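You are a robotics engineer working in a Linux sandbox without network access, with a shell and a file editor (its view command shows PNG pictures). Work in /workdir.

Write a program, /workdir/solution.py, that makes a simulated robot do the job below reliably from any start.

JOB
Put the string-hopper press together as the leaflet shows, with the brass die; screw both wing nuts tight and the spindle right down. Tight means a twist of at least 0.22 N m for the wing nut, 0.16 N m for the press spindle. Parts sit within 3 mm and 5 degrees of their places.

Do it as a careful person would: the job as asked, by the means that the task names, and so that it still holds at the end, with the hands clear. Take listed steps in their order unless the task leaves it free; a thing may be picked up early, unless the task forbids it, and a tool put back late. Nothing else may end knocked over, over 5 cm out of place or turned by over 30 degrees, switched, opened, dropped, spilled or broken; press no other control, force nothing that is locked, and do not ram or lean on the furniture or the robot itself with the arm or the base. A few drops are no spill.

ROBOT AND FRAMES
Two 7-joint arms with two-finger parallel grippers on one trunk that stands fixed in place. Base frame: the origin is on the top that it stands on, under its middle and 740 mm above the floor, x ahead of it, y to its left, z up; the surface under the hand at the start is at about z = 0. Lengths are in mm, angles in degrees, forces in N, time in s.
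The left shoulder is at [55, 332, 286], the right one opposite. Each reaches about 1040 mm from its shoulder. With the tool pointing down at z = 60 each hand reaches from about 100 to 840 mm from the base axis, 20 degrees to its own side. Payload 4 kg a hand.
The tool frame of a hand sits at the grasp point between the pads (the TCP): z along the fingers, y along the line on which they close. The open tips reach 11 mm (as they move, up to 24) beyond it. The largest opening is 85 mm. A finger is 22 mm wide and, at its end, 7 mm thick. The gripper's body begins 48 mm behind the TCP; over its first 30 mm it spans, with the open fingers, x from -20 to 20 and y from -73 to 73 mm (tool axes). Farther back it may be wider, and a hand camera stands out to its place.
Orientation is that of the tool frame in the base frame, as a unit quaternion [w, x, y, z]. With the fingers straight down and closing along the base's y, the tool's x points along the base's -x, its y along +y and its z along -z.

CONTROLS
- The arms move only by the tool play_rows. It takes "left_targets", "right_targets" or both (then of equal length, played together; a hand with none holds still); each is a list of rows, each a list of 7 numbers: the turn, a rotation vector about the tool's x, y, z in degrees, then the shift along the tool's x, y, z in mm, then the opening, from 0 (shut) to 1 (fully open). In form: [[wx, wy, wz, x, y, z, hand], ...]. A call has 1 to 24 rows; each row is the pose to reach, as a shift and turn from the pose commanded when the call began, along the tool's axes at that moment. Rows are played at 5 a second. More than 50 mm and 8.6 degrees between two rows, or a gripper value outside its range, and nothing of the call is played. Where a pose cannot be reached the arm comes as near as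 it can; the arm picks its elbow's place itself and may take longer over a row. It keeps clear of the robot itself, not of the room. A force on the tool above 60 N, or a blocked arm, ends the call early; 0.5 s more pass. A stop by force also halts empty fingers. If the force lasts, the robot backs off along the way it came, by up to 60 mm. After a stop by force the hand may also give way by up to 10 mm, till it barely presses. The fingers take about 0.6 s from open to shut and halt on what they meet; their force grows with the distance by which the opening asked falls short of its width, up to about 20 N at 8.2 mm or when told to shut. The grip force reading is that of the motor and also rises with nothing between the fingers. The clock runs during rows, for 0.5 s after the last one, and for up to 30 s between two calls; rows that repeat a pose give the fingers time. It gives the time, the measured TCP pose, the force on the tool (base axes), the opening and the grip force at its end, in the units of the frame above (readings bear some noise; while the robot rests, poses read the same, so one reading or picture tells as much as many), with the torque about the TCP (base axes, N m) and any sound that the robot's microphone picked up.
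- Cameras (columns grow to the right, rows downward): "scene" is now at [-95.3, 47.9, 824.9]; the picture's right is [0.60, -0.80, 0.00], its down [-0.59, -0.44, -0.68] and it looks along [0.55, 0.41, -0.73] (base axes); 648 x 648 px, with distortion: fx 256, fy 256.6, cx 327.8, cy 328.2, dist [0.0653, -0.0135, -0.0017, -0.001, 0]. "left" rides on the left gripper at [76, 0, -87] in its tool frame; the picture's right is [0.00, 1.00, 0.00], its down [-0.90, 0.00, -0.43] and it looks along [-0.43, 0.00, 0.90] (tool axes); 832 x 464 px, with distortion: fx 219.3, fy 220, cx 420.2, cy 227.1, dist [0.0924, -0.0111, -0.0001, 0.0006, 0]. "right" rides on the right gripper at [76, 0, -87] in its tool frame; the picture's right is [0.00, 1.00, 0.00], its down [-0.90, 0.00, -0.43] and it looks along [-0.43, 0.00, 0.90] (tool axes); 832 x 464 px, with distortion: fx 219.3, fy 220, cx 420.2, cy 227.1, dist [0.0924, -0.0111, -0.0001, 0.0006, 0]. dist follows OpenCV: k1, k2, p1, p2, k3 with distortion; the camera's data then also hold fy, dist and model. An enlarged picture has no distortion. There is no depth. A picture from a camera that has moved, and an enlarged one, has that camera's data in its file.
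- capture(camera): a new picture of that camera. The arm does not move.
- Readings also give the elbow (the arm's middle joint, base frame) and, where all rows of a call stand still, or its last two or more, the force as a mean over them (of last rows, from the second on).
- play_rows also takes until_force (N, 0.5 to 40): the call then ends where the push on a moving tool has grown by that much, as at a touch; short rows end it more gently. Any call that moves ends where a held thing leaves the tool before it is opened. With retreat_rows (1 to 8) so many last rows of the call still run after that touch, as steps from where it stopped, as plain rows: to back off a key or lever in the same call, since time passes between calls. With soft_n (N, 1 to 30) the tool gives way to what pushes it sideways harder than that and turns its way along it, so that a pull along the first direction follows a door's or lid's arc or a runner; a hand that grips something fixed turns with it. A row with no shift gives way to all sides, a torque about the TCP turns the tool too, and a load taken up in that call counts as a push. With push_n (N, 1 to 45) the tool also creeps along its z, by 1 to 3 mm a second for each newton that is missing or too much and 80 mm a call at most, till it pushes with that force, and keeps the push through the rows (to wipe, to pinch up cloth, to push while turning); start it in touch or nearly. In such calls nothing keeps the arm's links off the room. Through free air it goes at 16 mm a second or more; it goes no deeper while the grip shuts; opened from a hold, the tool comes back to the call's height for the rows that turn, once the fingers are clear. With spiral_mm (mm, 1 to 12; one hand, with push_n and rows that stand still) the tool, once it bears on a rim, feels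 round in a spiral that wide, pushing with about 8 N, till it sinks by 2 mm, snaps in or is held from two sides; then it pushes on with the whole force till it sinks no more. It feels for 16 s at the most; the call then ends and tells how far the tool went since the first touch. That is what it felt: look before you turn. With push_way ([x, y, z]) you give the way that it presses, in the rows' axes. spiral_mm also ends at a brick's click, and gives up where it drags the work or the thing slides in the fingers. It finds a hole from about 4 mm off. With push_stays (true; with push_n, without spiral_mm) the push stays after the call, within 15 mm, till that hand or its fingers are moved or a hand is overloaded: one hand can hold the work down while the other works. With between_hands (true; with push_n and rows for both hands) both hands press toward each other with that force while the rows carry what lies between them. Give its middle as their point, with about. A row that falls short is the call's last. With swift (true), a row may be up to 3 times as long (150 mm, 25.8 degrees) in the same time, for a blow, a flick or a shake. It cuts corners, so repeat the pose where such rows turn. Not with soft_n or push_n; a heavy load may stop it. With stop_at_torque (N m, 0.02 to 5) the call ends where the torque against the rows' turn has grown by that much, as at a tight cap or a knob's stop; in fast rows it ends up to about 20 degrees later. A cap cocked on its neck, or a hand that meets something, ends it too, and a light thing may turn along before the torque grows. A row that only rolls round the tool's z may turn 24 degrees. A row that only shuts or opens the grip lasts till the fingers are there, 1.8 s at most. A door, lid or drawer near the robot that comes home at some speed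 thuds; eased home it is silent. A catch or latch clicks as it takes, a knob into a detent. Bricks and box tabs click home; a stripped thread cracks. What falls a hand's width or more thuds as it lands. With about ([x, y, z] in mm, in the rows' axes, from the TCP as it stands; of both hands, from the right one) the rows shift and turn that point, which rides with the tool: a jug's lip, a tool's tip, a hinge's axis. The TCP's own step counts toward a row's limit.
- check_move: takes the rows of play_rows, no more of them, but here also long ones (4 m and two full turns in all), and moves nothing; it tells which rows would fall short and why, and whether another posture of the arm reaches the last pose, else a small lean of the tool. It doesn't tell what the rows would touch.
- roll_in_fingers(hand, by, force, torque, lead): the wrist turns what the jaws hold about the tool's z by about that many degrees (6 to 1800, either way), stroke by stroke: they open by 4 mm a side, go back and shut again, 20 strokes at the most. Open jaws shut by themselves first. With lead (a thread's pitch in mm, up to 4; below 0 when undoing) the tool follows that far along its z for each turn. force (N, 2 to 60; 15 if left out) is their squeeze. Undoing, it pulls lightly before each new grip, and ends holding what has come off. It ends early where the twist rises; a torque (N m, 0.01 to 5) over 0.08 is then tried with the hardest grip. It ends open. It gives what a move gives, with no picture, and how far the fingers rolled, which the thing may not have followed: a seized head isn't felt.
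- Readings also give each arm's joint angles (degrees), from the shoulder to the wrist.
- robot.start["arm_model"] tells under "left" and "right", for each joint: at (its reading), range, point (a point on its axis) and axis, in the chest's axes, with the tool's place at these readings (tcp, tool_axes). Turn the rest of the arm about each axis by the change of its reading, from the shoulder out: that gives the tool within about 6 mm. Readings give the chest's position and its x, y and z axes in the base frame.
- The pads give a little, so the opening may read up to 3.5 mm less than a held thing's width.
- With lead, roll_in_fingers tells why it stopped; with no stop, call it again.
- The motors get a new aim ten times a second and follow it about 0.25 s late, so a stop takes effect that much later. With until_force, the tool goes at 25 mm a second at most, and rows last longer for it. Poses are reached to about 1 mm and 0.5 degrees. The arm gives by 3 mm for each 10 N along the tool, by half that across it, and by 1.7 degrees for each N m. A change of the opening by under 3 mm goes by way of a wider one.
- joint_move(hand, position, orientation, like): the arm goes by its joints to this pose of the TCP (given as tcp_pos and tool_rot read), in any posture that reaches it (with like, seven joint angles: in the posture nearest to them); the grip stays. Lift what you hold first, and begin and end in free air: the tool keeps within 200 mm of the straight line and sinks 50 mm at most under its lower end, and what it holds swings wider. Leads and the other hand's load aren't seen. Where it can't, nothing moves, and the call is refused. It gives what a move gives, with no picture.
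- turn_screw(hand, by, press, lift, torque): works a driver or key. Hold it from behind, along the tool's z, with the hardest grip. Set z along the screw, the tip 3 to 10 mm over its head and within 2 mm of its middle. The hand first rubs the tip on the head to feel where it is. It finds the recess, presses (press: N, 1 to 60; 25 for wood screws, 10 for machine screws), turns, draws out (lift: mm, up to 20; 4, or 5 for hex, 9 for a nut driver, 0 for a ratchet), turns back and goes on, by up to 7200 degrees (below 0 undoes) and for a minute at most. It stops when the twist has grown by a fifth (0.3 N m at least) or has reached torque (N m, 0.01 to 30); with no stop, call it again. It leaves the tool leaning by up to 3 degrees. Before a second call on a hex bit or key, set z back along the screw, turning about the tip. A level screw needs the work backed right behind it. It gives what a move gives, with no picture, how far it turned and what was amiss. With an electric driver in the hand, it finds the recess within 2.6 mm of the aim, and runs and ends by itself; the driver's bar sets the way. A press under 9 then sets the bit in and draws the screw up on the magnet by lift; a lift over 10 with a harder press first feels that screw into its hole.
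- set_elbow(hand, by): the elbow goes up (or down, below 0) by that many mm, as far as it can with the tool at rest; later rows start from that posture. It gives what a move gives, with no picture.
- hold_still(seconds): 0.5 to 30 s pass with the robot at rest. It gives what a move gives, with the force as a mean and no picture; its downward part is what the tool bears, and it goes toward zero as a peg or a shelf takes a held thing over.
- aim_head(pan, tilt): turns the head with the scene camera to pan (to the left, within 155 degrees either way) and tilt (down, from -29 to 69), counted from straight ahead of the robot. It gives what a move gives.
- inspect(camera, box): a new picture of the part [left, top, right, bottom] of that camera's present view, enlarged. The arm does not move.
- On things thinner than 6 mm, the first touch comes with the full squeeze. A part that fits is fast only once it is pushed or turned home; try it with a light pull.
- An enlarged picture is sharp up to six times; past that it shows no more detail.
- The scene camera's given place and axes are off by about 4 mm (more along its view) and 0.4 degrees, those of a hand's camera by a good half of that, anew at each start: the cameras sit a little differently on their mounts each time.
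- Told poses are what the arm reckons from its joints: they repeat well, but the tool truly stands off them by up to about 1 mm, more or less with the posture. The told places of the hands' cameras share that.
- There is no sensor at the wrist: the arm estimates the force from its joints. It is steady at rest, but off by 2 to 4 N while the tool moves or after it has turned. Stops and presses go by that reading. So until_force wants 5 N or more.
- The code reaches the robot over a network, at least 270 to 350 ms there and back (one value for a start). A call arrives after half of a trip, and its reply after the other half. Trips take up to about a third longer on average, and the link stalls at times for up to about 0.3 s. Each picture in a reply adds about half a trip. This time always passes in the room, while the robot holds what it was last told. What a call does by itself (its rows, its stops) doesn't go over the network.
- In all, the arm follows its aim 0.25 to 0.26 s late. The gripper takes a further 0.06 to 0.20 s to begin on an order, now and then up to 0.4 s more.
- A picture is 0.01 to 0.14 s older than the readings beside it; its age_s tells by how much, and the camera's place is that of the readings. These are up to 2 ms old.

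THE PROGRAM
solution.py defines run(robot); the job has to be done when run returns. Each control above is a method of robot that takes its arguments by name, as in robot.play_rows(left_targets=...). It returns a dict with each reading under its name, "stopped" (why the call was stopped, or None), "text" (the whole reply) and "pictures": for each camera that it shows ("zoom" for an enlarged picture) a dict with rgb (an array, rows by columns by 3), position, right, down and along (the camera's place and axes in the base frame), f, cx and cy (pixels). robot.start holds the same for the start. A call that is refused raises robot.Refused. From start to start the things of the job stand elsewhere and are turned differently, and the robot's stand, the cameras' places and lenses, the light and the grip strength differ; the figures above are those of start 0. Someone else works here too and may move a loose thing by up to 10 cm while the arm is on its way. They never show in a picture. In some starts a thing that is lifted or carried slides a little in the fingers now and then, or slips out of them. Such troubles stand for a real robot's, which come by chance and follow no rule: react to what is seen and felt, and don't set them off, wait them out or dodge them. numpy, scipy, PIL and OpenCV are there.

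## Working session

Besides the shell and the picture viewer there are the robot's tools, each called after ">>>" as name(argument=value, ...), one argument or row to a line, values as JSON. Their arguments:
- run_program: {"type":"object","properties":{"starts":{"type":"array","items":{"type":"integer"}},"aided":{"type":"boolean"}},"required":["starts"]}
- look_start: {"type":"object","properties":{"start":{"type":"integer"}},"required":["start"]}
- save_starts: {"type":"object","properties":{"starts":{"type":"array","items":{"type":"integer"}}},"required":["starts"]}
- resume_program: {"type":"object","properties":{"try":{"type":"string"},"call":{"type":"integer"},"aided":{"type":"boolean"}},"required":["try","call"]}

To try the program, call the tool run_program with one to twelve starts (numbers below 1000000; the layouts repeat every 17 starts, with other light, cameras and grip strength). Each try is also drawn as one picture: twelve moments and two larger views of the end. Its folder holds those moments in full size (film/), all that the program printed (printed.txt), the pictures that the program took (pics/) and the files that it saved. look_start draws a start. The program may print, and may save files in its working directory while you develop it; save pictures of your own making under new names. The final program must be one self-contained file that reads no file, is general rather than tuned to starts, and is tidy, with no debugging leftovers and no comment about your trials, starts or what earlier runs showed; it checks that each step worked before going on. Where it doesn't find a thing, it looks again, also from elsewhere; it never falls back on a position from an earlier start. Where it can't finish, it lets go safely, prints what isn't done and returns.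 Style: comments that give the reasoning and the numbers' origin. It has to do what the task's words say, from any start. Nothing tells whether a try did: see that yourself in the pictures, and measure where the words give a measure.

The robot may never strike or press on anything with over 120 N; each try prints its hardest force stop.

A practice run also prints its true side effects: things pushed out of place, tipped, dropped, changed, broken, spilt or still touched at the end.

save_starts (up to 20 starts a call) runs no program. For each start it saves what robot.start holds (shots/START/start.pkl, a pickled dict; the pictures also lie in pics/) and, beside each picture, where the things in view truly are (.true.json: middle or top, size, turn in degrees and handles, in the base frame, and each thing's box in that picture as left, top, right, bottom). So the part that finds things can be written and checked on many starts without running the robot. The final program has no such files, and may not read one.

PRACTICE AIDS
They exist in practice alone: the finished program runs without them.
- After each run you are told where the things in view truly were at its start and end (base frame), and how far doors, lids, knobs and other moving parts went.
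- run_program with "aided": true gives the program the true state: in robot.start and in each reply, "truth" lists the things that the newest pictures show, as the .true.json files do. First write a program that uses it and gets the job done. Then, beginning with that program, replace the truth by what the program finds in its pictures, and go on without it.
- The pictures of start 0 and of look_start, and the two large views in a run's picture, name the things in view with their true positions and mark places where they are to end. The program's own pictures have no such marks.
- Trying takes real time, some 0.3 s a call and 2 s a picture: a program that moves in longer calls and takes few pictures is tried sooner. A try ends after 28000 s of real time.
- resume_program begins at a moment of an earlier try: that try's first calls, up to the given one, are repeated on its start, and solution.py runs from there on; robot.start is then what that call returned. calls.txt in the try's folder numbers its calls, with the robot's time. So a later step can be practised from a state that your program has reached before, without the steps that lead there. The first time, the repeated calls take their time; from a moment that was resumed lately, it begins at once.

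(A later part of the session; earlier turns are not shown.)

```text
truly, at the start (base frame, mm): press stand middle [235.0, -215.0, 97.0], turned 89.0 degrees; brass die middle [370.0, -481.0, 8.0], turned 74.0 degrees; press barrel middle [388.0, -172.0, 28.0], turned -55.0 degrees; press bridge middle [81.0, -189.0, 11.0], turned -124.0 degrees; wing nut middle [398.0, -54.0, 12.0], turned 22.0 degrees; wing nut middle [328.0, -32.0, 12.0], turned 178.0 degrees; press spindle middle [253.0, 18.0, 12.0], turned 158.0 degrees; oil cup middle [368.0, -569.0, 14.0], turned 65.0 degrees; oil cup middle [369.0, -659.0, 14.0], turned 100.0 degrees; oil cup middle [282.0, -564.0, 14.0], turned 120.0 degrees; oil cup middle [290.0, -653.0, 14.0], turned 90.0 degrees; lamp foot middle [255.0, -800.0, 115.0], turned 90.0 degrees; brown mailer left front ear middle [376.0, 163.0, 2.0], turned to -0.0 degrees (shut 90.0, open 0.0); brown mailer left inner wall middle [290.0, 86.0, 2.0], turned to -0.0 degrees (shut 90.0, open 0.0); brown mailer left wall top middle [290.0, 120.0, 2.0], turned to -0.0 degrees (shut 90.0, open 0.0); brown mailer left outer wall middle [290.0, 154.0, 2.0], turned to 0.0 degrees (shut 90.0, open 0.0)
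truly, at the end (base frame, mm): press stand middle [234.0, -214.0, 98.0], turned 90.0 degrees; brass die middle [235.0, -214.0, 75.0], turned 47.0 degrees; press barrel middle [235.0, -214.0, 98.0], turned -24.0 degrees; wooden piston middle [234.0, -214.0, 106.0], turned 176.0 degrees; press bridge middle [233.0, -214.0, 181.0], turned 90.0 degrees; wing nut middle [232.0, -285.0, 199.0], turned -24.0 degrees; wing nut middle [232.0, -141.0, 198.0], turned 171.0 degrees; press spindle middle [233.0, -214.0, 192.0], turned -127.0 degrees; spindle holder middle [155.0, -55.0, 26.0], turned 90.0 degrees; star die middle [95.0, -430.0, 8.0], turned -90.0 degrees; brown mailer left inner wall middle [290.0, 86.0, 2.0], turned to -0.0 degrees (shut 90.0, open 0.0); leaflet middle [-110.0, -335.0, 133.0], turned 87.0 degrees; lotus knob middle [185.0, -575.0, 27.0], turned -90.0 degrees; brown mailer left wall top middle [290.0, 120.0, 2.0], turned to -0.0 degrees (shut 90.0, open 0.0); small bead middle [125.0, -680.0, 7.0], turned 90.0 degrees; oil cup middle [282.0, -564.0, 14.0], turned 120.0 degrees
truly, parts that move: brown mailer left front ear turns from 90 (shut) to 0 (open) degrees: -0 at the start, -0 to -0 on the way, -0 at the end; brown mailer left inner wall turns from 90 (shut) to 0 (open) degrees: -0 at the start, -0 to -0 on the way, -0 at the end; brown mailer left wall top turns from 90 (shut) to 0 (open) degrees: -0 at the start, -0 to -0 on the way, -0 at the end; brown mailer left outer wall turns from 90 (shut) to 0 (open) degrees: 0 at the start, 0 to 0 on the way, 0 at the end; brown mailer front wall turns from 90 (shut) to 0 (open) degrees: -0 at the start, -0 to -0 on the way, -0 at the end; brown mailer right outer wall turns from 90 (shut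) to 0 (open) degrees: -0 at the start, -0 to -0 on the way, -0 at the end; brown mailer right front ear turns from 90 (shut) to 0 (open) degrees: -0 at the start, -0 to -0 on the way, -0 at the end; brown mailer right wall top turns from 90 (shut) to 0 (open) degrees: -0 at the start, -0 to -0 on the way, -0 at the end
solution.py:557: RuntimeWarning: divide by zero encountered in divide
  return sampled(view.likeness[colour], seen[..., :2] / seen[..., 2:])
ad | [749] spindle: it does not get tight | [767] spindle: stopped in row 9 (left hand): the arm was blocked; the commanded pose is now the measured one | [772] spindle: stopped in row 5 (left hand): the arm was blocked; the commanded pose is now the measured one | [778] spindle: the arm finds no way there | [783] spindle: the arm finds no way there | [788] spindle: the arm finds no way there | [793] spindle: the arm finds no way there | [798] spindle: the arm finds no way there | [803] spindle: the arm finds no way there | [808] spindle: the arm finds no way there | [813] spindle: the arm finds no way there | [818] spindle: the arm finds no way there | [823] spindle: the arm finds no way there | [828] spindle: the arm finds no way there | [830] Stopped: the spindle would not go into its place | [833] The hand could not be taken clear: the arm finds no way there | [833] Not done: spindle cpu 127 mem 191

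start 5: the program ran to its end; ended at 1415 s after 687 calls; force stops 0; side effects: none; picture: runs/028_start5/film.png
truly, at the start (base frame, mm): press stand middle [377.0, 602.0, 97.0], turned 119.0 degrees; brass die middle [416.0, 783.0, 8.0], turned 176.0 degrees; press barrel middle [289.0, 766.0, 28.0], turned 90.0 degrees; wooden piston middle [503.0, 724.0, 36.0], turned 162.0 degrees; press bridge middle [473.0, 410.0, 11.0], turned 31.0 degrees; wing nut middle [195.0, 467.0, 12.0], turned -20.0 degrees; wing nut middle [242.0, 529.0, 12.0], turned -53.0 degrees; press spindle middle [361.0, 301.0, 13.0], turned 37.0 degrees; leaflet middle [218.0, -91.0, 133.0], turned -135.0 degrees; leaflet middle [635.0, 358.0, 133.0], turned -135.0 degrees; spindle holder middle [283.0, 361.0, 26.0], turned -135.0 degrees; brown mailer tuck flap middle [130.0, 39.0, 2.0], turned to -0.0 degrees (shut 90.0, open 0.0); star die middle [591.0, 583.0, 8.0], turned 45.0 degrees; brown mailer left lid wing middle [149.0, 172.0, 2.0], turned to 0.0 degrees (shut 90.0, open 0.0); brown mailer lid middle [72.0, 97.0, 2.0], turned to -0.0 degrees (shut 90.0, open 0.0)
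truly, at the end (base frame, mm): press stand middle [377.0, 602.0, 97.0], turned 119.0 degrees; brass die middle [378.0, 603.0, 74.0], turned -170.0 degrees; press barrel middle [379.0, 603.0, 97.0], turned 119.0 degrees; wooden piston middle [379.0, 602.0, 105.0], turned 176.0 degrees; press bridge middle [378.0, 602.0, 180.0], turned -61.0 degrees; wing nut middle [412.0, 539.0, 197.0], turned 101.0 degrees; wing nut middle [342.0, 665.0, 197.0], turned -70.0 degrees; press spindle middle [378.0, 602.0, 188.0], turned -163.0 degrees; star die middle [591.0, 583.0, 8.0], turned 45.0 degrees; spindle holder middle [283.0, 361.0, 26.0], turned -135.0 degrees; leaflet middle [218.0, -91.0, 133.0], turned -135.0 degrees; leaflet middle [635.0, 358.0, 133.0], turned -135.0 degrees; oil cup middle [554.0, 810.0, 14.0], turned -105.0 degrees; lotus knob middle [629.0, 749.0, 27.0], turned 45.0 degrees
truly, parts that move: brown mailer tuck flap turns from 90 (shut) to 0 (open) degrees: -0 at the start, -0 to -0 on the way, -0 at the end; brown mailer left lid wing turns from 90 (shut) to 0 (open) degrees: 0 at the start, 0 to 0 on the way, 0 at the end; brown mailer lid turns from 90 (shut) to 0 (open) degrees: -0 at the start, -0 to -0 on the way, -0 at the end; brown mailer left inner wall turns from 90 (shut) to 0 (open) degrees: 0 at the start, 0 to 0 on the way, 0 at the end; brown mailer left wall top turns from 90 (shut) to 0 (open) degrees: 0 at the start, 0 to 0 on the way, 0 at the end; brown mailer left front ear turns from 90 (shut) to 0 (open) degrees: -0 at the start, -0 to -0 on the way, -0 at the end; brown mailer left outer wall turns from 90 (shut) to 0 (open) degrees: -0 at the start, -0 to -0 on the way, -0 at the end; brown mailer left back ear turns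 from 90 (shut) to 0 (open) degrees: 0 at the start, 0 to 0 on the way, 0 at the end
solution.py:557: RuntimeWarning: divide by zero encountered in divide
  return sampled(view.likeness[colour], seen[..., :2] / seen[..., 2:])
[264] wing nut: it does not get tight | [641] spindle: it does not get tight | [687] The press is put together and tight. cpu 106 mem 193

start 6: the program ran to its end; ended at 1950 s after 1064 calls; force stops 0; side effects: none; picture: runs/028_start6/film.png
truly, at the start (base frame, mm): press stand middle [388.0, 551.0, 97.0], turned -132.0 degrees; brass die middle [397.0, 756.0, 8.0], turned 175.0 degrees; press barrel middle [272.0, 607.0, 28.0], turned -129.0 degrees; wooden piston middle [588.0, 650.0, 36.0], turned -9.0 degrees; press bridge middle [466.0, 401.0, 11.0], turned -100.0 degrees; wing nut middle [209.0, 577.0, 12.0], turned -164.0 degrees; wing nut middle [225.0, 498.0, 12.0], turned 108.0 degrees; press spindle middle [201.0, 398.0, 13.0], turned 135.0 degrees; leaflet middle [252.0, -122.0, 133.0], turned -136.0 degrees; brown mailer tuck flap middle [166.0, 4.0, 2.0], turned to -0.0 degrees (shut 90.0, open 0.0); brown mailer left lid wing middle [184.0, 137.0, 2.0], turned to 0.0 degrees (shut 90.0, open 0.0); star die middle [626.0, 548.0, 8.0], turned 45.0 degrees; oil cup middle [589.0, 775.0, 14.0], turned -105.0 degrees; oil cup middle [531.0, 839.0, 14.0], turned -160.0 degrees; lotus knob middle [665.0, 714.0, 27.0], turned 45.0 degrees; spindle holder middle [318.0, 325.0, 26.0], turned -135.0 degrees
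truly, at the end (base frame, mm): press stand middle [388.0, 551.0, 97.0], turned -133.0 degrees; brass die middle [389.0, 552.0, 74.0], turned -153.0 degrees; press barrel middle [389.0, 552.0, 97.0], turned 173.0 degrees; wooden piston middle [389.0, 552.0, 105.0], turned -40.0 degrees; press bridge middle [389.0, 552.0, 180.0], turned -133.0 degrees; wing nut middle [340.0, 498.0, 197.0], turned -91.0 degrees; wing nut middle [437.0, 604.0, 197.0], turned 92.0 degrees; press spindle middle [389.0, 552.0, 199.0], turned -13.0 degrees; spindle holder middle [318.0, 325.0, 26.0], turned -135.0 degrees; brown mailer left lid wing middle [184.0, 137.0, 2.0], turned to 0.0 degrees (shut 90.0, open 0.0); brown mailer left back ear middle [129.0, 206.0, 2.0], turned to 0.0 degrees (shut 90.0, open 0.0); brown mailer left inner wall middle [123.0, 321.0, 2.0], turned to 0.0 degrees (shut 90.0, open 0.0); brown mailer left wall top middle [99.0, 297.0, 2.0], turned to 0.0 degrees (shut 90.0, open 0.0); brown mailer left outer wall middle [75.0, 273.0, 2.0], turned to -0.0 degrees (shut 90.0, open 0.0); brown mailer lid middle [108.0, 62.0, 2.0], turned to -0.0 degrees (shut 90.0, open 0.0); brown mailer back wall middle [48.0, 122.0, 2.0], turned to -0.0 degrees (shut 90.0, open 0.0)
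truly, parts that move: brown mailer tuck flap turns from 90 (shut) to 0 (open) degrees: -0 at the start, -0 to -0 on the way, -0 at the end; brown mailer left lid wing turns from 90 (shut) to 0 (open) degrees: 0 at the start, 0 to 0 on the way, 0 at the end; brown mailer left inner wall turns from 90 (shut) to 0 (open) degrees: 0 at the start, 0 to 0 on the way, 0 at the end; brown mailer left wall top turns from 90 (shut) to 0 (open) degrees: 0 at the start, 0 to 0 on the way, 0 at the end; brown mailer left front ear turns from 90 (shut) to 0 (open) degrees: -0 at the start, -0 to -0 on the way, -0 at the end; brown mailer left back ear turns from 90 (shut) to 0 (open) degrees: 0 at the start, 0 to 0 on the way, 0 at the end; brown mailer left outer wall turns from 90 (shut) to 0 (open) degrees: -0 at the start, -0 to -0 on the way, -0 at the end; brown mailer front wall turns from 90 (shut) to 0 (open) degrees: 0 at the start, 0 to 0 on the way, 0 at the end
ll short of its pose | [283] wing nut: the arm fell short of its pose | [353] wing nut: the arm fell short of its pose | [374] wing nut: the arm fell short of its pose | [395] wing nut: the arm fell short of its pose | [416] wing nut: the arm fell short of its pose | [437] wing nut: the arm fell short of its pose | [575] spindle: it is not where it was | [596] spindle: it is not where it was | [683] spindle: it is not where it was | [704] spindle: it is not where it was | [725] spindle: it is not where it was | [746] spindle: it is not where it was | [767] spindle: it is not where it was | [800] spindle: it is not where it was | [856] spindle: the arm fell short of its pose | [924] spindle: the arm finds no way there | [992] spindle: the arm finds no way there | [1060] spindle: the arm finds no way there | [1062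] Stopped: the spindle would not go into its place | [1064] Not done: spindle cpu 497 mem 186

start 8: the program ran to its end; ended at 1382 s after 672 calls; force stops 0; side effects: none; picture: runs/028_start8/film.png
truly, at the start (base frame, mm): press stand middle [367.0, 595.0, 97.0], turned -133.0 degrees; brass die middle [177.0, 575.0, 8.0], turned 141.0 degrees; press barrel middle [436.0, 762.0, 28.0], turned 14.0 degrees; wooden piston middle [523.0, 691.0, 36.0], turned 34.0 degrees; press bridge middle [430.0, 414.0, 11.0], turned -125.0 degrees; wing nut middle [118.0, 529.0, 12.0], turned 51.0 degrees; wing nut middle [204.0, 491.0, 12.0], turned 172.0 degrees; press spindle middle [317.0, 250.0, 13.0], turned -40.0 degrees; leaflet middle [218.0, -91.0, 133.0], turned -135.0 degrees; brown mailer tuck flap middle [130.0, 39.0, 2.0], turned to -0.0 degrees (shut 90.0, open 0.0); brown mailer left lid wing middle [149.0, 172.0, 2.0], turned to 0.0 degrees (shut 90.0, open 0.0)
truly, at the end (base frame, mm): press stand middle [368.0, 595.0, 97.0], turned -134.0 degrees; brass die middle [367.0, 594.0, 74.0], turned 82.0 degrees; press barrel middle [367.0, 594.0, 97.0], turned -59.0 degrees; wooden piston middle [367.0, 594.0, 105.0], turned 95.0 degrees; press bridge middle [368.0, 594.0, 180.0], turned -134.0 degrees; wing nut middle [318.0, 543.0, 197.0], turned 85.0 degrees; wing nut middle [417.0, 647.0, 197.0], turned 100.0 degrees; press spindle middle [368.0, 594.0, 188.0], turned 62.0 degrees; spindle holder middle [283.0, 361.0, 26.0], turned -135.0 degrees; star die middle [591.0, 583.0, 8.0], turned 45.0 degrees; leaflet middle [618.0, 368.0, 133.0], turned -138.0 degrees; leaflet middle [218.0, -91.0, 133.0], turned -135.0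 degrees
truly, parts that move: brown mailer tuck flap turns from 90 (shut) to 0 (open) degrees: -0 at the start, -0 to -0 on the way, -0 at the end; brown mailer left lid wing turns from 90 (shut) to 0 (open) degrees: 0 at the start, 0 to 0 on the way, 0 at the end; brown mailer left inner wall turns from 90 (shut) to 0 (open) degrees: 0 at the start, 0 to 0 on the way, 0 at the end; brown mailer left front ear turns from 90 (shut) to 0 (open) degrees: -0 at the start, -0 to -0 on the way, -0 at the end; brown mailer left wall top turns from 90 (shut) to 0 (open) degrees: 0 at the start, 0 to 0 on the way, 0 at the end; brown mailer left back ear turns from 90 (shut) to 0 (open) degrees: 0 at the start, 0 to 0 on the way, 0 at the end; brown mailer left outer wall turns from 90 (shut) to 0 (open) degrees: -0 at the start, -0 to -0 on the way, -0 at the end; brown mailer front wall turns from 90 (shut) to 0 (open) degrees: 0 at the start, 0 to 0 on the way, 0 at the end
[311] wing nut: the arm fell short of its pose | [336] wing nut: the arm fell short of its pose | [361] wing nut: the arm fell short of its pose | [386] wing nut: the arm fell short of its pose | [411] wing nut: the arm fell short of its pose | [672] The press is put together and tight. cpu 131 mem 186

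start 9: the program ran to its end; ended at 1096 s after 508 calls; force stops 0; side effects: none; picture: runs/028_start9/film.png
truly, at the start (base frame, mm): press stand middle [197.0, -400.0, 97.0], turned 85.0 degrees; brass die middle [140.0, -570.0, 8.0], turned 52.0 degrees; press barrel middle [272.0, -569.0, 28.0], turned 174.0 degrees; wooden piston middle [65.0, -681.0, 36.0], turned 67.0 degrees; press bridge middle [319.0, -300.0, 11.0], turned -89.0 degrees; wing nut middle [356.0, -117.0, 12.0], turned 117.0 degrees; wing nut middle [249.0, -210.0, 12.0], turned 28.0 degrees; press spindle middle [72.0, -116.0, 13.0], turned 174.0 degrees; brown mailer left front ear middle [326.0, 13.0, 2.0], turned to -0.0 degrees (shut 90.0, open 0.0); brown mailer left inner wall middle [240.0, -64.0, 2.0], turned to 0.0 degrees (shut 90.0, open 0.0); brown mailer left wall top middle [240.0, -30.0, 2.0], turned to 0.0 degrees (shut 90.0, open 0.0); brown mailer left outer wall middle [240.0, 3.0, 2.0], turned to -0.0 degrees (shut 90.0, open 0.0); brown mailer front wall middle [327.0, 130.0, 2.0], turned to 0.0 degrees (shut 90.0, open 0.0); oil cup middle [318.0, -719.0, 14.0], turned 65.0 degrees; brown mailer middle [240.0, 130.0, 2.0], turned 90.0 degrees; brown mailer left back ear middle [154.0, 13.0, 2.0], turned to 0.0 degrees (shut 90.0, open 0.0)
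truly, at the end (base frame, mm): press stand middle [196.0, -400.0, 97.0], turned 84.0 degrees; brass die middle [196.0, -400.0, 74.0], turned -165.0 degrees; press barrel middle [197.0, -401.0, 97.0], turned 138.0 degrees; wooden piston middle [197.0, -401.0, 105.0], turned 151.0 degrees; press bridge middle [196.0, -400.0, 180.0], turned 84.0 degrees; wing nut middle [204.0, -329.0, 197.0], turned 54.0 degrees; wing nut middle [189.0, -472.0, 197.0], turned 12.0 degrees; press spindle middle [196.0, -400.0, 188.0], turned 174.0 degrees; brown mailer right inner wall middle [240.0, 324.0, 2.0], turned to -0.0 degrees (shut 90.0, open 0.0); brown mailer right front ear middle [326.0, 247.0, 2.0], turned to -0.0 degrees (shut 90.0, open 0.0); brown mailer right wall top middle [240.0, 290.0, 2.0], turned to -0.0 degrees (shut 90.0, open 0.0); brown mailer right outer wall middle [240.0, 256.0, 2.0], turned to 0.0 degrees (shut 90.0, open 0.0); oil cup middle [318.0, -719.0, 14.0], turned 65.0 degrees; oil cup middle [232.0, -714.0, 14.0], turned 120.0 degrees
truly, parts that move: brown mailer left front ear turns from 90 (shut) to 0 (open) degrees: -0 at the start, -0 to -0 on the way, -0 at the end; brown mailer left inner wall turns from 90 (shut) to 0 (open) degrees: 0 at the start, 0 to 0.1 on the way, 0.1 at the end; brown mailer left wall top turns from 90 (shut) to 0 (open) degrees: 0 at the start, -0.1 to 0 on the way, -0.1 at the end; brown mailer left outer wall turns from 90 (shut) to 0 (open) degrees: -0 at the start, -0 to -0 on the way, 0 at the end; brown mailer front wall turns from 90 (shut) to 0 (open) degrees: 0 at the start, 0 to 0 on the way, 0 at the end; brown mailer left back ear turns from 90 (shut) to 0 (open) degrees: 0 at the start, 0 to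 0 on the way, 0 at the end; brown mailer right inner wall turns from 90 (shut) to 0 (open) degrees: 0 at the start, 0 to 0 on the way, -0 at the end; brown mailer right front ear turns from 90 (shut) to 0 (open) degrees: -0 at the start, -0 to -0 on the way, -0 at the end
[508] The press is put together and tight. cpu 78 mem 196

start 10: the program ran to its end; ended at 697 s after 509 calls; force stops 0; side effects: none; picture: runs/028_start10/film.png
truly, at the start (base frame, mm): press stand middle [300.0, 600.0, 97.0], turned -94.0 degrees; brass die middle [372.0, 779.0, 8.0], turned 35.0 degrees; press barrel middle [438.0, 704.0, 28.0], turned 12.0 degrees; wooden piston middle [542.0, 652.0, 36.0], turned 9.0 degrees; press bridge middle [416.0, 343.0, 11.0], turned 46.0 degrees; wing nut middle [123.0, 548.0, 12.0], turned -90.0 degrees; wing nut middle [166.0, 388.0, 12.0], turned 136.0 degrees; press spindle middle [451.0, 487.0, 13.0], turned 46.0 degrees; leaflet middle [218.0, -91.0, 133.0], turned -135.0 degrees; brown mailer tuck flap middle [130.0, 39.0, 2.0], turned to -0.0 degrees (shut 90.0, open 0.0); oil cup middle [496.0, 874.0, 14.0], turned -160.0 degrees; brown mailer left lid wing middle [149.0, 172.0, 2.0], turned to 0.0 degrees (shut 90.0, open 0.0)
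truly, at the end (base frame, mm): press stand middle [300.0, 600.0, 97.0], turned -94.0 degrees; brass die middle [299.0, 599.0, 74.0], turned 61.0 degrees; press barrel middle [298.0, 599.0, 97.0], turned 41.0 degrees; wooden piston middle [297.0, 598.0, 105.0], turned -2.0 degrees; press bridge middle [416.0, 343.0, 11.0], turned 46.0 degrees; wing nut middle [123.0, 548.0, 12.0], turned -90.0 degrees; wing nut middle [166.0, 388.0, 12.0], turned 136.0 degrees; press spindle middle [451.0, 487.0, 13.0], turned 46.0 degrees; spindle holder middle [283.0, 361.0, 26.0], turned -135.0 degrees; leaflet middle [218.0, -91.0, 133.0], turned -135.0 degrees
truly, parts that move: brown mailer tuck flap turns from 90 (shut) to 0 (open) degrees: -0 at the start, -0 to -0 on the way, -0 at the end; brown mailer left lid wing turns from 90 (shut) to 0 (open) degrees: 0 at the start, 0 to 0 on the way, 0 at the end; brown mailer left inner wall turns from 90 (shut) to 0 (open) degrees: 0 at the start, 0 to 0 on the way, 0 at the end; brown mailer left front ear turns from 90 (shut) to 0 (open) degrees: -0 at the start, -0 to -0 on the way, -0 at the end; brown mailer left outer wall turns from 90 (shut) to 0 (open) degrees: -0 at the start, -0 to -0 on the way, -0 at the end; brown mailer left wall top turns from 90 (shut) to 0 (open) degrees: 0 at the start, 0 to 0 on the way, 0 at the end; brown mailer left back ear turns from 90 (shut) to 0 (open) degrees: 0 at the start, 0 to 0 on the way, 0 at the end
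[75] brass die: stopped in row 11 (left hand): the held thing left the tool; the commanded pose is now the measured one | [395] piston: stopped in row 7 (left hand): the held thing left the tool; the commanded pose is now the measured one | [438] piston: stopped in row 7 (left hand): the held thing left the tool; the commanded pose is now the measured one | [463] piston: it met something on its way in | [500] piston: it met something on its way in | [502] Stopped: the piston would not go into its place | [509] Not done: piston, bridge, wing nut, wing nut, spindle cpu 84 mem 182

start 11: the program ran to its end; ended at 1318 s after 636 calls; force stops 0; side effects: none; picture: runs/028_start11/film.png
truly, at the start (base frame, mm): press stand middle [398.0, 497.0, 97.0], turned 59.0 degrees; brass die middle [335.0, 708.0, 8.0], turned 60.0 degrees; press barrel middle [430.0, 744.0, 28.0], turned 134.0 degrees; wooden piston middle [255.0, 638.0, 36.0], turned -110.0 degrees; press bridge middle [463.0, 370.0, 11.0], turned 41.0 degrees; wing nut middle [225.0, 556.0, 12.0], turned -143.0 degrees; wing nut middle [185.0, 433.0, 12.0], turned 24.0 degrees; press spindle middle [247.0, 411.0, 35.0], turned 52.0 degrees; leaflet middle [218.0, -91.0, 133.0], turned -135.0 degrees; brown mailer tuck flap middle [130.0, 39.0, 2.0], turned to -0.0 degrees (shut 90.0, open 0.0); brown mailer left lid wing middle [149.0, 172.0, 2.0], turned to 0.0 degrees (shut 90.0, open 0.0)
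truly, at the end (base frame, mm): press stand middle [397.0, 496.0, 97.0], turned 59.0 degrees; brass die middle [397.0, 496.0, 74.0], turned 14.0 degrees; press barrel middle [398.0, 497.0, 97.0], turned 118.0 degrees; wooden piston middle [397.0, 497.0, 105.0], turned 159.0 degrees; press bridge middle [396.0, 496.0, 180.0], turned 59.0 degrees; wing nut middle [360.0, 435.0, 197.0], turned -108.0 degrees; wing nut middle [434.0, 558.0, 197.0], turned -95.0 degrees; press spindle middle [396.0, 496.0, 188.0], turned 92.0 degrees; spindle holder middle [284.0, 360.0, 26.0], turned -135.0 degrees; leaflet middle [608.0, 310.0, 133.0], turned -134.0 degrees; star die middle [591.0, 583.0, 8.0], turned 45.0 degrees; leaflet middle [218.0, -91.0, 133.0], turned -135.0 degrees
truly, parts that move: brown mailer tuck flap turns from 90 (shut) to 0 (open) degrees: -0 at the start, -0 to -0 on the way, -0 at the end; brown mailer left lid wing turns from 90 (shut) to 0 (open) degrees: 0 at the start, 0 to 0 on the way, 0 at the end; brown mailer left inner wall turns from 90 (shut) to 0 (open) degrees: 0 at the start, 0 to 0 on the way, 0 at the end; brown mailer left wall top turns from 90 (shut) to 0 (open) degrees: 0 at the start, 0 to 0 on the way, 0 at the end; brown mailer left front ear turns from 90 (shut) to 0 (open) degrees: -0 at the start, -0 to -0 on the way, -0 at the end; brown mailer left outer wall turns from 90 (shut) to 0 (open) degrees: -0 at the start, -0 to -0 on the way, -0 at the end; brown mailer left back ear turns from 90 (shut) to 0 (open) degrees: 0 at the start, 0 to 0 on the way, 0 at the end; brown mailer back wall turns from 90 (shut) to 0 (open) degrees: -0 at the start, -0 to -0 on the way, -0 at the end
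[64] brass die: it is not where it was | [278] wing nut: the arm fell short of its pose | [303] wing nut: the arm fell short of its pose | [328] wing nut: the arm fell short of its pose | [353] wing nut: the arm fell short of its pose | [378] wing nut: the arm fell short of its pose | [569] spindle: the arm fell short of its pose | [610] spindle: it does not stand on its thread | [634] Stopped: the spindle is stuck before it is down | [636] Not done: spindle cpu 132 mem 190

start 12: the program ran to its end; ended at 2032 s after 1325 calls; force stops 0; side effects: none; picture: runs/028_start12/film.png
truly, at the start (base frame, mm): press stand middle [402.0, 511.0, 97.0], turned -47.0 degrees; brass die middle [213.0, 527.0, 8.0], turned 129.0 degrees; press barrel middle [470.0, 631.0, 28.0], turned 167.0 degrees; wooden piston middle [559.0, 694.0, 36.0], turned -98.0 degrees; press bridge middle [450.0, 327.0, 11.0], turned -130.0 degrees; wing nut middle [298.0, 412.0, 12.0], turned 136.0 degrees; wing nut middle [192.0, 453.0, 12.0], turned -72.0 degrees; press spindle middle [346.0, 208.0, 13.0], turned 61.0 degrees; leaflet middle [252.0, -123.0, 133.0], turned -136.0 degrees; spindle holder middle [318.0, 325.0, 26.0], turned -135.0 degrees; brown mailer tuck flap middle [166.0, 4.0, 2.0], turned to -0.0 degrees (shut 90.0, open 0.0); brown mailer left lid wing middle [184.0, 137.0, 2.0], turned to 0.0 degrees (shut 90.0, open 0.0); brown mailer lid middle [108.0, 62.0, 2.0], turned to -0.0 degrees (shut 90.0, open 0.0); star die middle [626.0, 548.0, 8.0], turned 45.0 degrees; leaflet middle [672.0, 283.0, 133.0], turned -133.0 degrees; brown mailer left back ear middle [129.0, 206.0, 2.0], turned to 0.0 degrees (shut 90.0, open 0.0)
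truly, at the end (base frame, mm): press stand middle [402.0, 511.0, 97.0], turned -47.0 degrees; brass die middle [403.0, 511.0, 74.0], turned 40.0 degrees; press barrel middle [403.0, 511.0, 97.0], turned 90.0 degrees; wooden piston middle [403.0, 511.0, 105.0], turned -100.0 degrees; press bridge middle [403.0, 511.0, 180.0], turned 133.0 degrees; wing nut middle [353.0, 564.0, 197.0], turned 96.0 degrees; wing nut middle [452.0, 459.0, 197.0], turned -107.0 degrees; press spindle middle [403.0, 511.0, 199.0], turned 133.0 degrees; spindle holder middle [318.0, 325.0, 26.0], turned -135.0 degrees; brown mailer left lid wing middle [184.0, 137.0, 2.0], turned to 0.0 degrees (shut 90.0, open 0.0); brown mailer left back ear middle [129.0, 206.0, 2.0], turned to 0.0 degrees (shut 90.0, open 0.0); brown mailer left inner wall middle [123.0, 321.0, 2.0], turned to 0.0 degrees (shut 90.0, open 0.0); brown mailer left wall top middle [99.0, 297.0, 2.0], turned to 0.0 degrees (shut 90.0, open 0.0); brown mailer left outer wall middle [75.0, 273.0, 2.0], turned to -0.0 degrees (shut 90.0, open 0.0); brown mailer lid middle [108.0, 62.0, 2.0], turned to -0.0 degrees (shut 90.0, open 0.0); brown mailer tuck flap middle [166.0, 4.0, 2.0], turned to -0.0 degrees (shut 90.0, open 0.0)
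truly, parts that move: brown mailer tuck flap turns from 90 (shut) to 0 (open) degrees: -0 at the start, -0 to -0 on the way, -0 at the end; brown mailer left lid wing turns from 90 (shut) to 0 (open) degrees: 0 at the start, 0 to 0 on the way, 0 at the end; brown mailer lid turns from 90 (shut) to 0 (open) degrees: -0 at the start, -0 to -0 on the way, -0 at the end; brown mailer left back ear turns from 90 (shut) to 0 (open) degrees: 0 at the start, 0 to 0 on the way, 0 at the end; brown mailer left inner wall turns from 90 (shut) to 0 (open) degrees: 0 at the start, 0 to 0 on the way, 0 at the end; brown mailer left wall top turns from 90 (shut) to 0 (open) degrees: 0 at the start, 0 to 0 on the way, 0 at the end; brown mailer left front ear turns from 90 (shut) to 0 (open) degrees: -0 at the start, -0 to -0 on the way, -0 at the end; brown mailer left outer wall turns from 90 (shut) to 0 (open) degrees: -0 at the start, -0 to -0 on the way, -0 at the end
[70] brass die: the fingers did not close on it | [437] spindle: the arm fell short of its pose | [505] spindle: the arm finds no way there | [573] spindle: the arm finds no way there | [641] spindle: the arm finds no way there | [709] spindle: the arm finds no way there | [777] spindle: the arm finds no way there | [845] spindle: the arm finds no way there | [913] spindle: the arm finds no way there | [981] spindle: the arm finds no way there | [1049] spindle: the arm finds no way there | [1117] spindle: the arm finds no way there | [1185] spindle: the arm finds no way there | [1253] spindle: the arm finds no way there | [1321] spindle: the arm finds no way there | [1323] Stopped: the spindle would not go into its place | [1325] Not done: spindle cpu 639 mem 193

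start 13: the program ran to its end; ended at 350 s after 243 calls; force stops 0; side effects: none; picture: runs/028_start13/film.png
truly, at the start (base frame, mm): press stand middle [372.0, 546.0, 97.0], turned -143.0 degrees; brass die middle [157.0, 502.0, 8.0], turned -7.0 degrees; press barrel middle [381.0, 787.0, 28.0], turned 99.0 degrees; wooden piston middle [657.0, 645.0, 36.0], turned 139.0 degrees; press bridge middle [494.0, 468.0, 11.0], turned -141.0 degrees; wing nut middle [182.0, 366.0, 12.0], turned 64.0 degrees; wing nut middle [222.0, 433.0, 12.0], turned 169.0 degrees; press spindle middle [398.0, 322.0, 13.0], turned -42.0 degrees; leaflet middle [218.0, -91.0, 133.0], turned -135.0 degrees; brown mailer tuck flap middle [130.0, 39.0, 2.0], turned to -0.0 degrees (shut 90.0, open 0.0); leaflet middle [622.0, 308.0, 133.0], turned -133.0 degrees; brown mailer left lid wing middle [149.0, 172.0, 2.0], turned to 0.0 degrees (shut 90.0, open 0.0); spindle holder middle [283.0, 361.0, 26.0], turned -135.0 degrees; brown mailer lid middle [72.0, 97.0, 2.0], turned to -0.0 degrees (shut 90.0, open 0.0); star die middle [591.0, 583.0, 8.0], turned 45.0 degrees; brown mailer left back ear middle [94.0, 242.0, 2.0], turned to 0.0 degrees (shut 90.0, open 0.0)
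truly, at the end (base frame, mm): press stand middle [372.0, 546.0, 97.0], turned -143.0 degrees; brass die middle [372.0, 546.0, 74.0], turned -60.0 degrees; press barrel middle [371.0, 545.0, 97.0], turned 136.0 degrees; wooden piston middle [370.0, 545.0, 105.0], turned 176.0 degrees; press bridge middle [372.0, 546.0, 180.0], turned -143.0 degrees; wing nut middle [182.0, 366.0, 12.0], turned 64.0 degrees; wing nut middle [222.0, 433.0, 12.0], turned 169.0 degrees; press spindle middle [398.0, 322.0, 13.0], turned -42.0 degrees; spindle holder middle [283.0, 361.0, 26.0], turned -135.0 degrees; brown mailer left inner wall middle [88.0, 356.0, 2.0], turned to 0.0 degrees (shut 90.0, open 0.0); leaflet middle [218.0, -91.0, 133.0], turned -135.0 degrees
truly, parts that move: brown mailer tuck flap turns from 90 (shut) to 0 (open) degrees: -0 at the start, -0 to -0 on the way, -0 at the end; brown mailer left lid wing turns from 90 (shut) to 0 (open) degrees: 0 at the start, 0 to 0 on the way, 0 at the end; brown mailer lid turns from 90 (shut) to 0 (open) degrees: -0 at the start, -0 to -0 on the way, -0 at the end; brown mailer left back ear turns from 90 (shut) to 0 (open) degrees: 0 at the start, 0 to 0 on the way, 0 at the end; brown mailer left inner wall turns from 90 (shut) to 0 (open) degrees: 0 at the start, 0 to 0 on the way, 0 at the end; brown mailer left wall top turns from 90 (shut) to 0 (open) degrees: 0 at the start, 0 to 0 on the way, 0 at the end; brown mailer left front ear turns from 90 (shut) to 0 (open) degrees: -0 at the start, -0 to -0 on the way, -0 at the end; brown mailer left outer wall turns from 90 (shut) to 0 (open) degrees: -0 at the start, -0 to -0 on the way, -0 at the end
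he hands find no way to move it | [183] wing nut: the hands find no way to move it | [187] wing nut: the hands find no way to move it | [191] wing nut: the hands find no way to move it | [195] wing nut: the hands find no way to move it | [199] wing nut: the hands find no way to move it | [203] wing nut: the hands find no way to move it | [207] wing nut: the hands find no way to move it | [211] wing nut: the hands find no way to move it | [215] wing nut: the hands find no way to move it | [219] wing nut: the hands find no way to move it | [223] wing nut: the hands find no way to move it | [227] wing nut: the hands find no way to move it | [231] wing nut: the hands find no way to move it | [235] wing nut: the hands find no way to move it | [239] wing nut: the hands find no way to move it | [241] Stopped: the wing nut would not go into its place | [243] Not done: wing nut, wing nut, spindle cpu 56 mem 190
```

```bash
cd /workdir; ls; wc -l src/*.py dev/*.py; cat mk.sh lg.sh; ls runs | tail -20
```

```text
dev
lay.py
lg.sh
mk.sh
pics
runs
shots
solution.py
src
start0
    77 src/a_geometry.py
   183 src/b_solids.py
    74 src/c_parts.py
    97 src/d_views.py
   176 src/e_finding.py
   165 src/f_arm.py
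    43 src/g_camera.py
    85 src/h_things.py
   124 src/i_room.py
   133 src/j_plan.py
   379 src/k_job.py
    52 dev/ba.py
    47 dev/collect.py
    16 dev/data.py
     9 dev/ed.py
     9 dev/h1.py
   117 dev/harness.py
    17 dev/logm.py
    11 dev/m1.py
    31 dev/m2.py
    41 dev/m3.py
    27 dev/m4.py
    17 dev/m5.py
    12 dev/m6.py
     6 dev/m7.py
    35 dev/meas.py
    15 dev/mont.py
    12 dev/ov.py
    56 dev/p0.py
    20 dev/p1.py
     5 dev/p2.py
    18 dev/p3.py
    41 dev/v1.py
    26 dev/v2.py
    51 dev/v3.py
    11 dev/v4.py
    24 dev/v5.py
     7 dev/v6.py
    25 dev/v7.py
    29 dev/v8.py
     8 dev/v9.py
    14 dev/x1.py
    18 dev/x10.py
    14 dev/x11.py
    16 dev/x12.py
    16 dev/x13.py
    30 dev/x2.py
    17 dev/x3.py
     9 dev/x4.py
    11 dev/x5.py
    11 dev/x6.py
     8 dev/x7.py
    16 dev/x8.py
    14 dev/x9.py
    96 dev/xlib.py
    21 dev/y1.py
    14 dev/z1.py
    15 dev/z2.py
  2671 total
#!/bin/bash
# usage: mk.sh [until] [try call]
cd /workdir; cat src/*.py dev/harness.py > solution.py
echo "UNTIL=${1:-0}" >> solution.py
if [ -n "$2" ]; then echo "RESUME=('$2',$3)" >> solution.py; else echo "RESUME=None" >> solution.py; fi
python3 -c "import solution" && python3 -m pyflakes solution.py 2>/dev/null | head
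#!/bin/bash
# lg.sh run from to [all]
awk -v a=$2 -v b=$3 '$1>=a && $1<=b' /workdir/runs/$1/log.txt | { if [ -z "$4" ]; then grep -v ' \. \(play\|hold\)'; else cat; fi; } | grep -v 'measure_grasp None\|let_go $' | sed 's/  */ /g; s/\[ /[/g; s/ \]/]/g; s/ best .* m0/ m0/' | cut -c1-230
022_start8
023_start0
024_start0
025_start0
026_start19
026_start3
026_start4
027_start19
028_start0
028_start10
028_start11
028_start12
028_start13
028_start2
028_start3
028_start4
028_start5
028_start6
028_start8
028_start9
```

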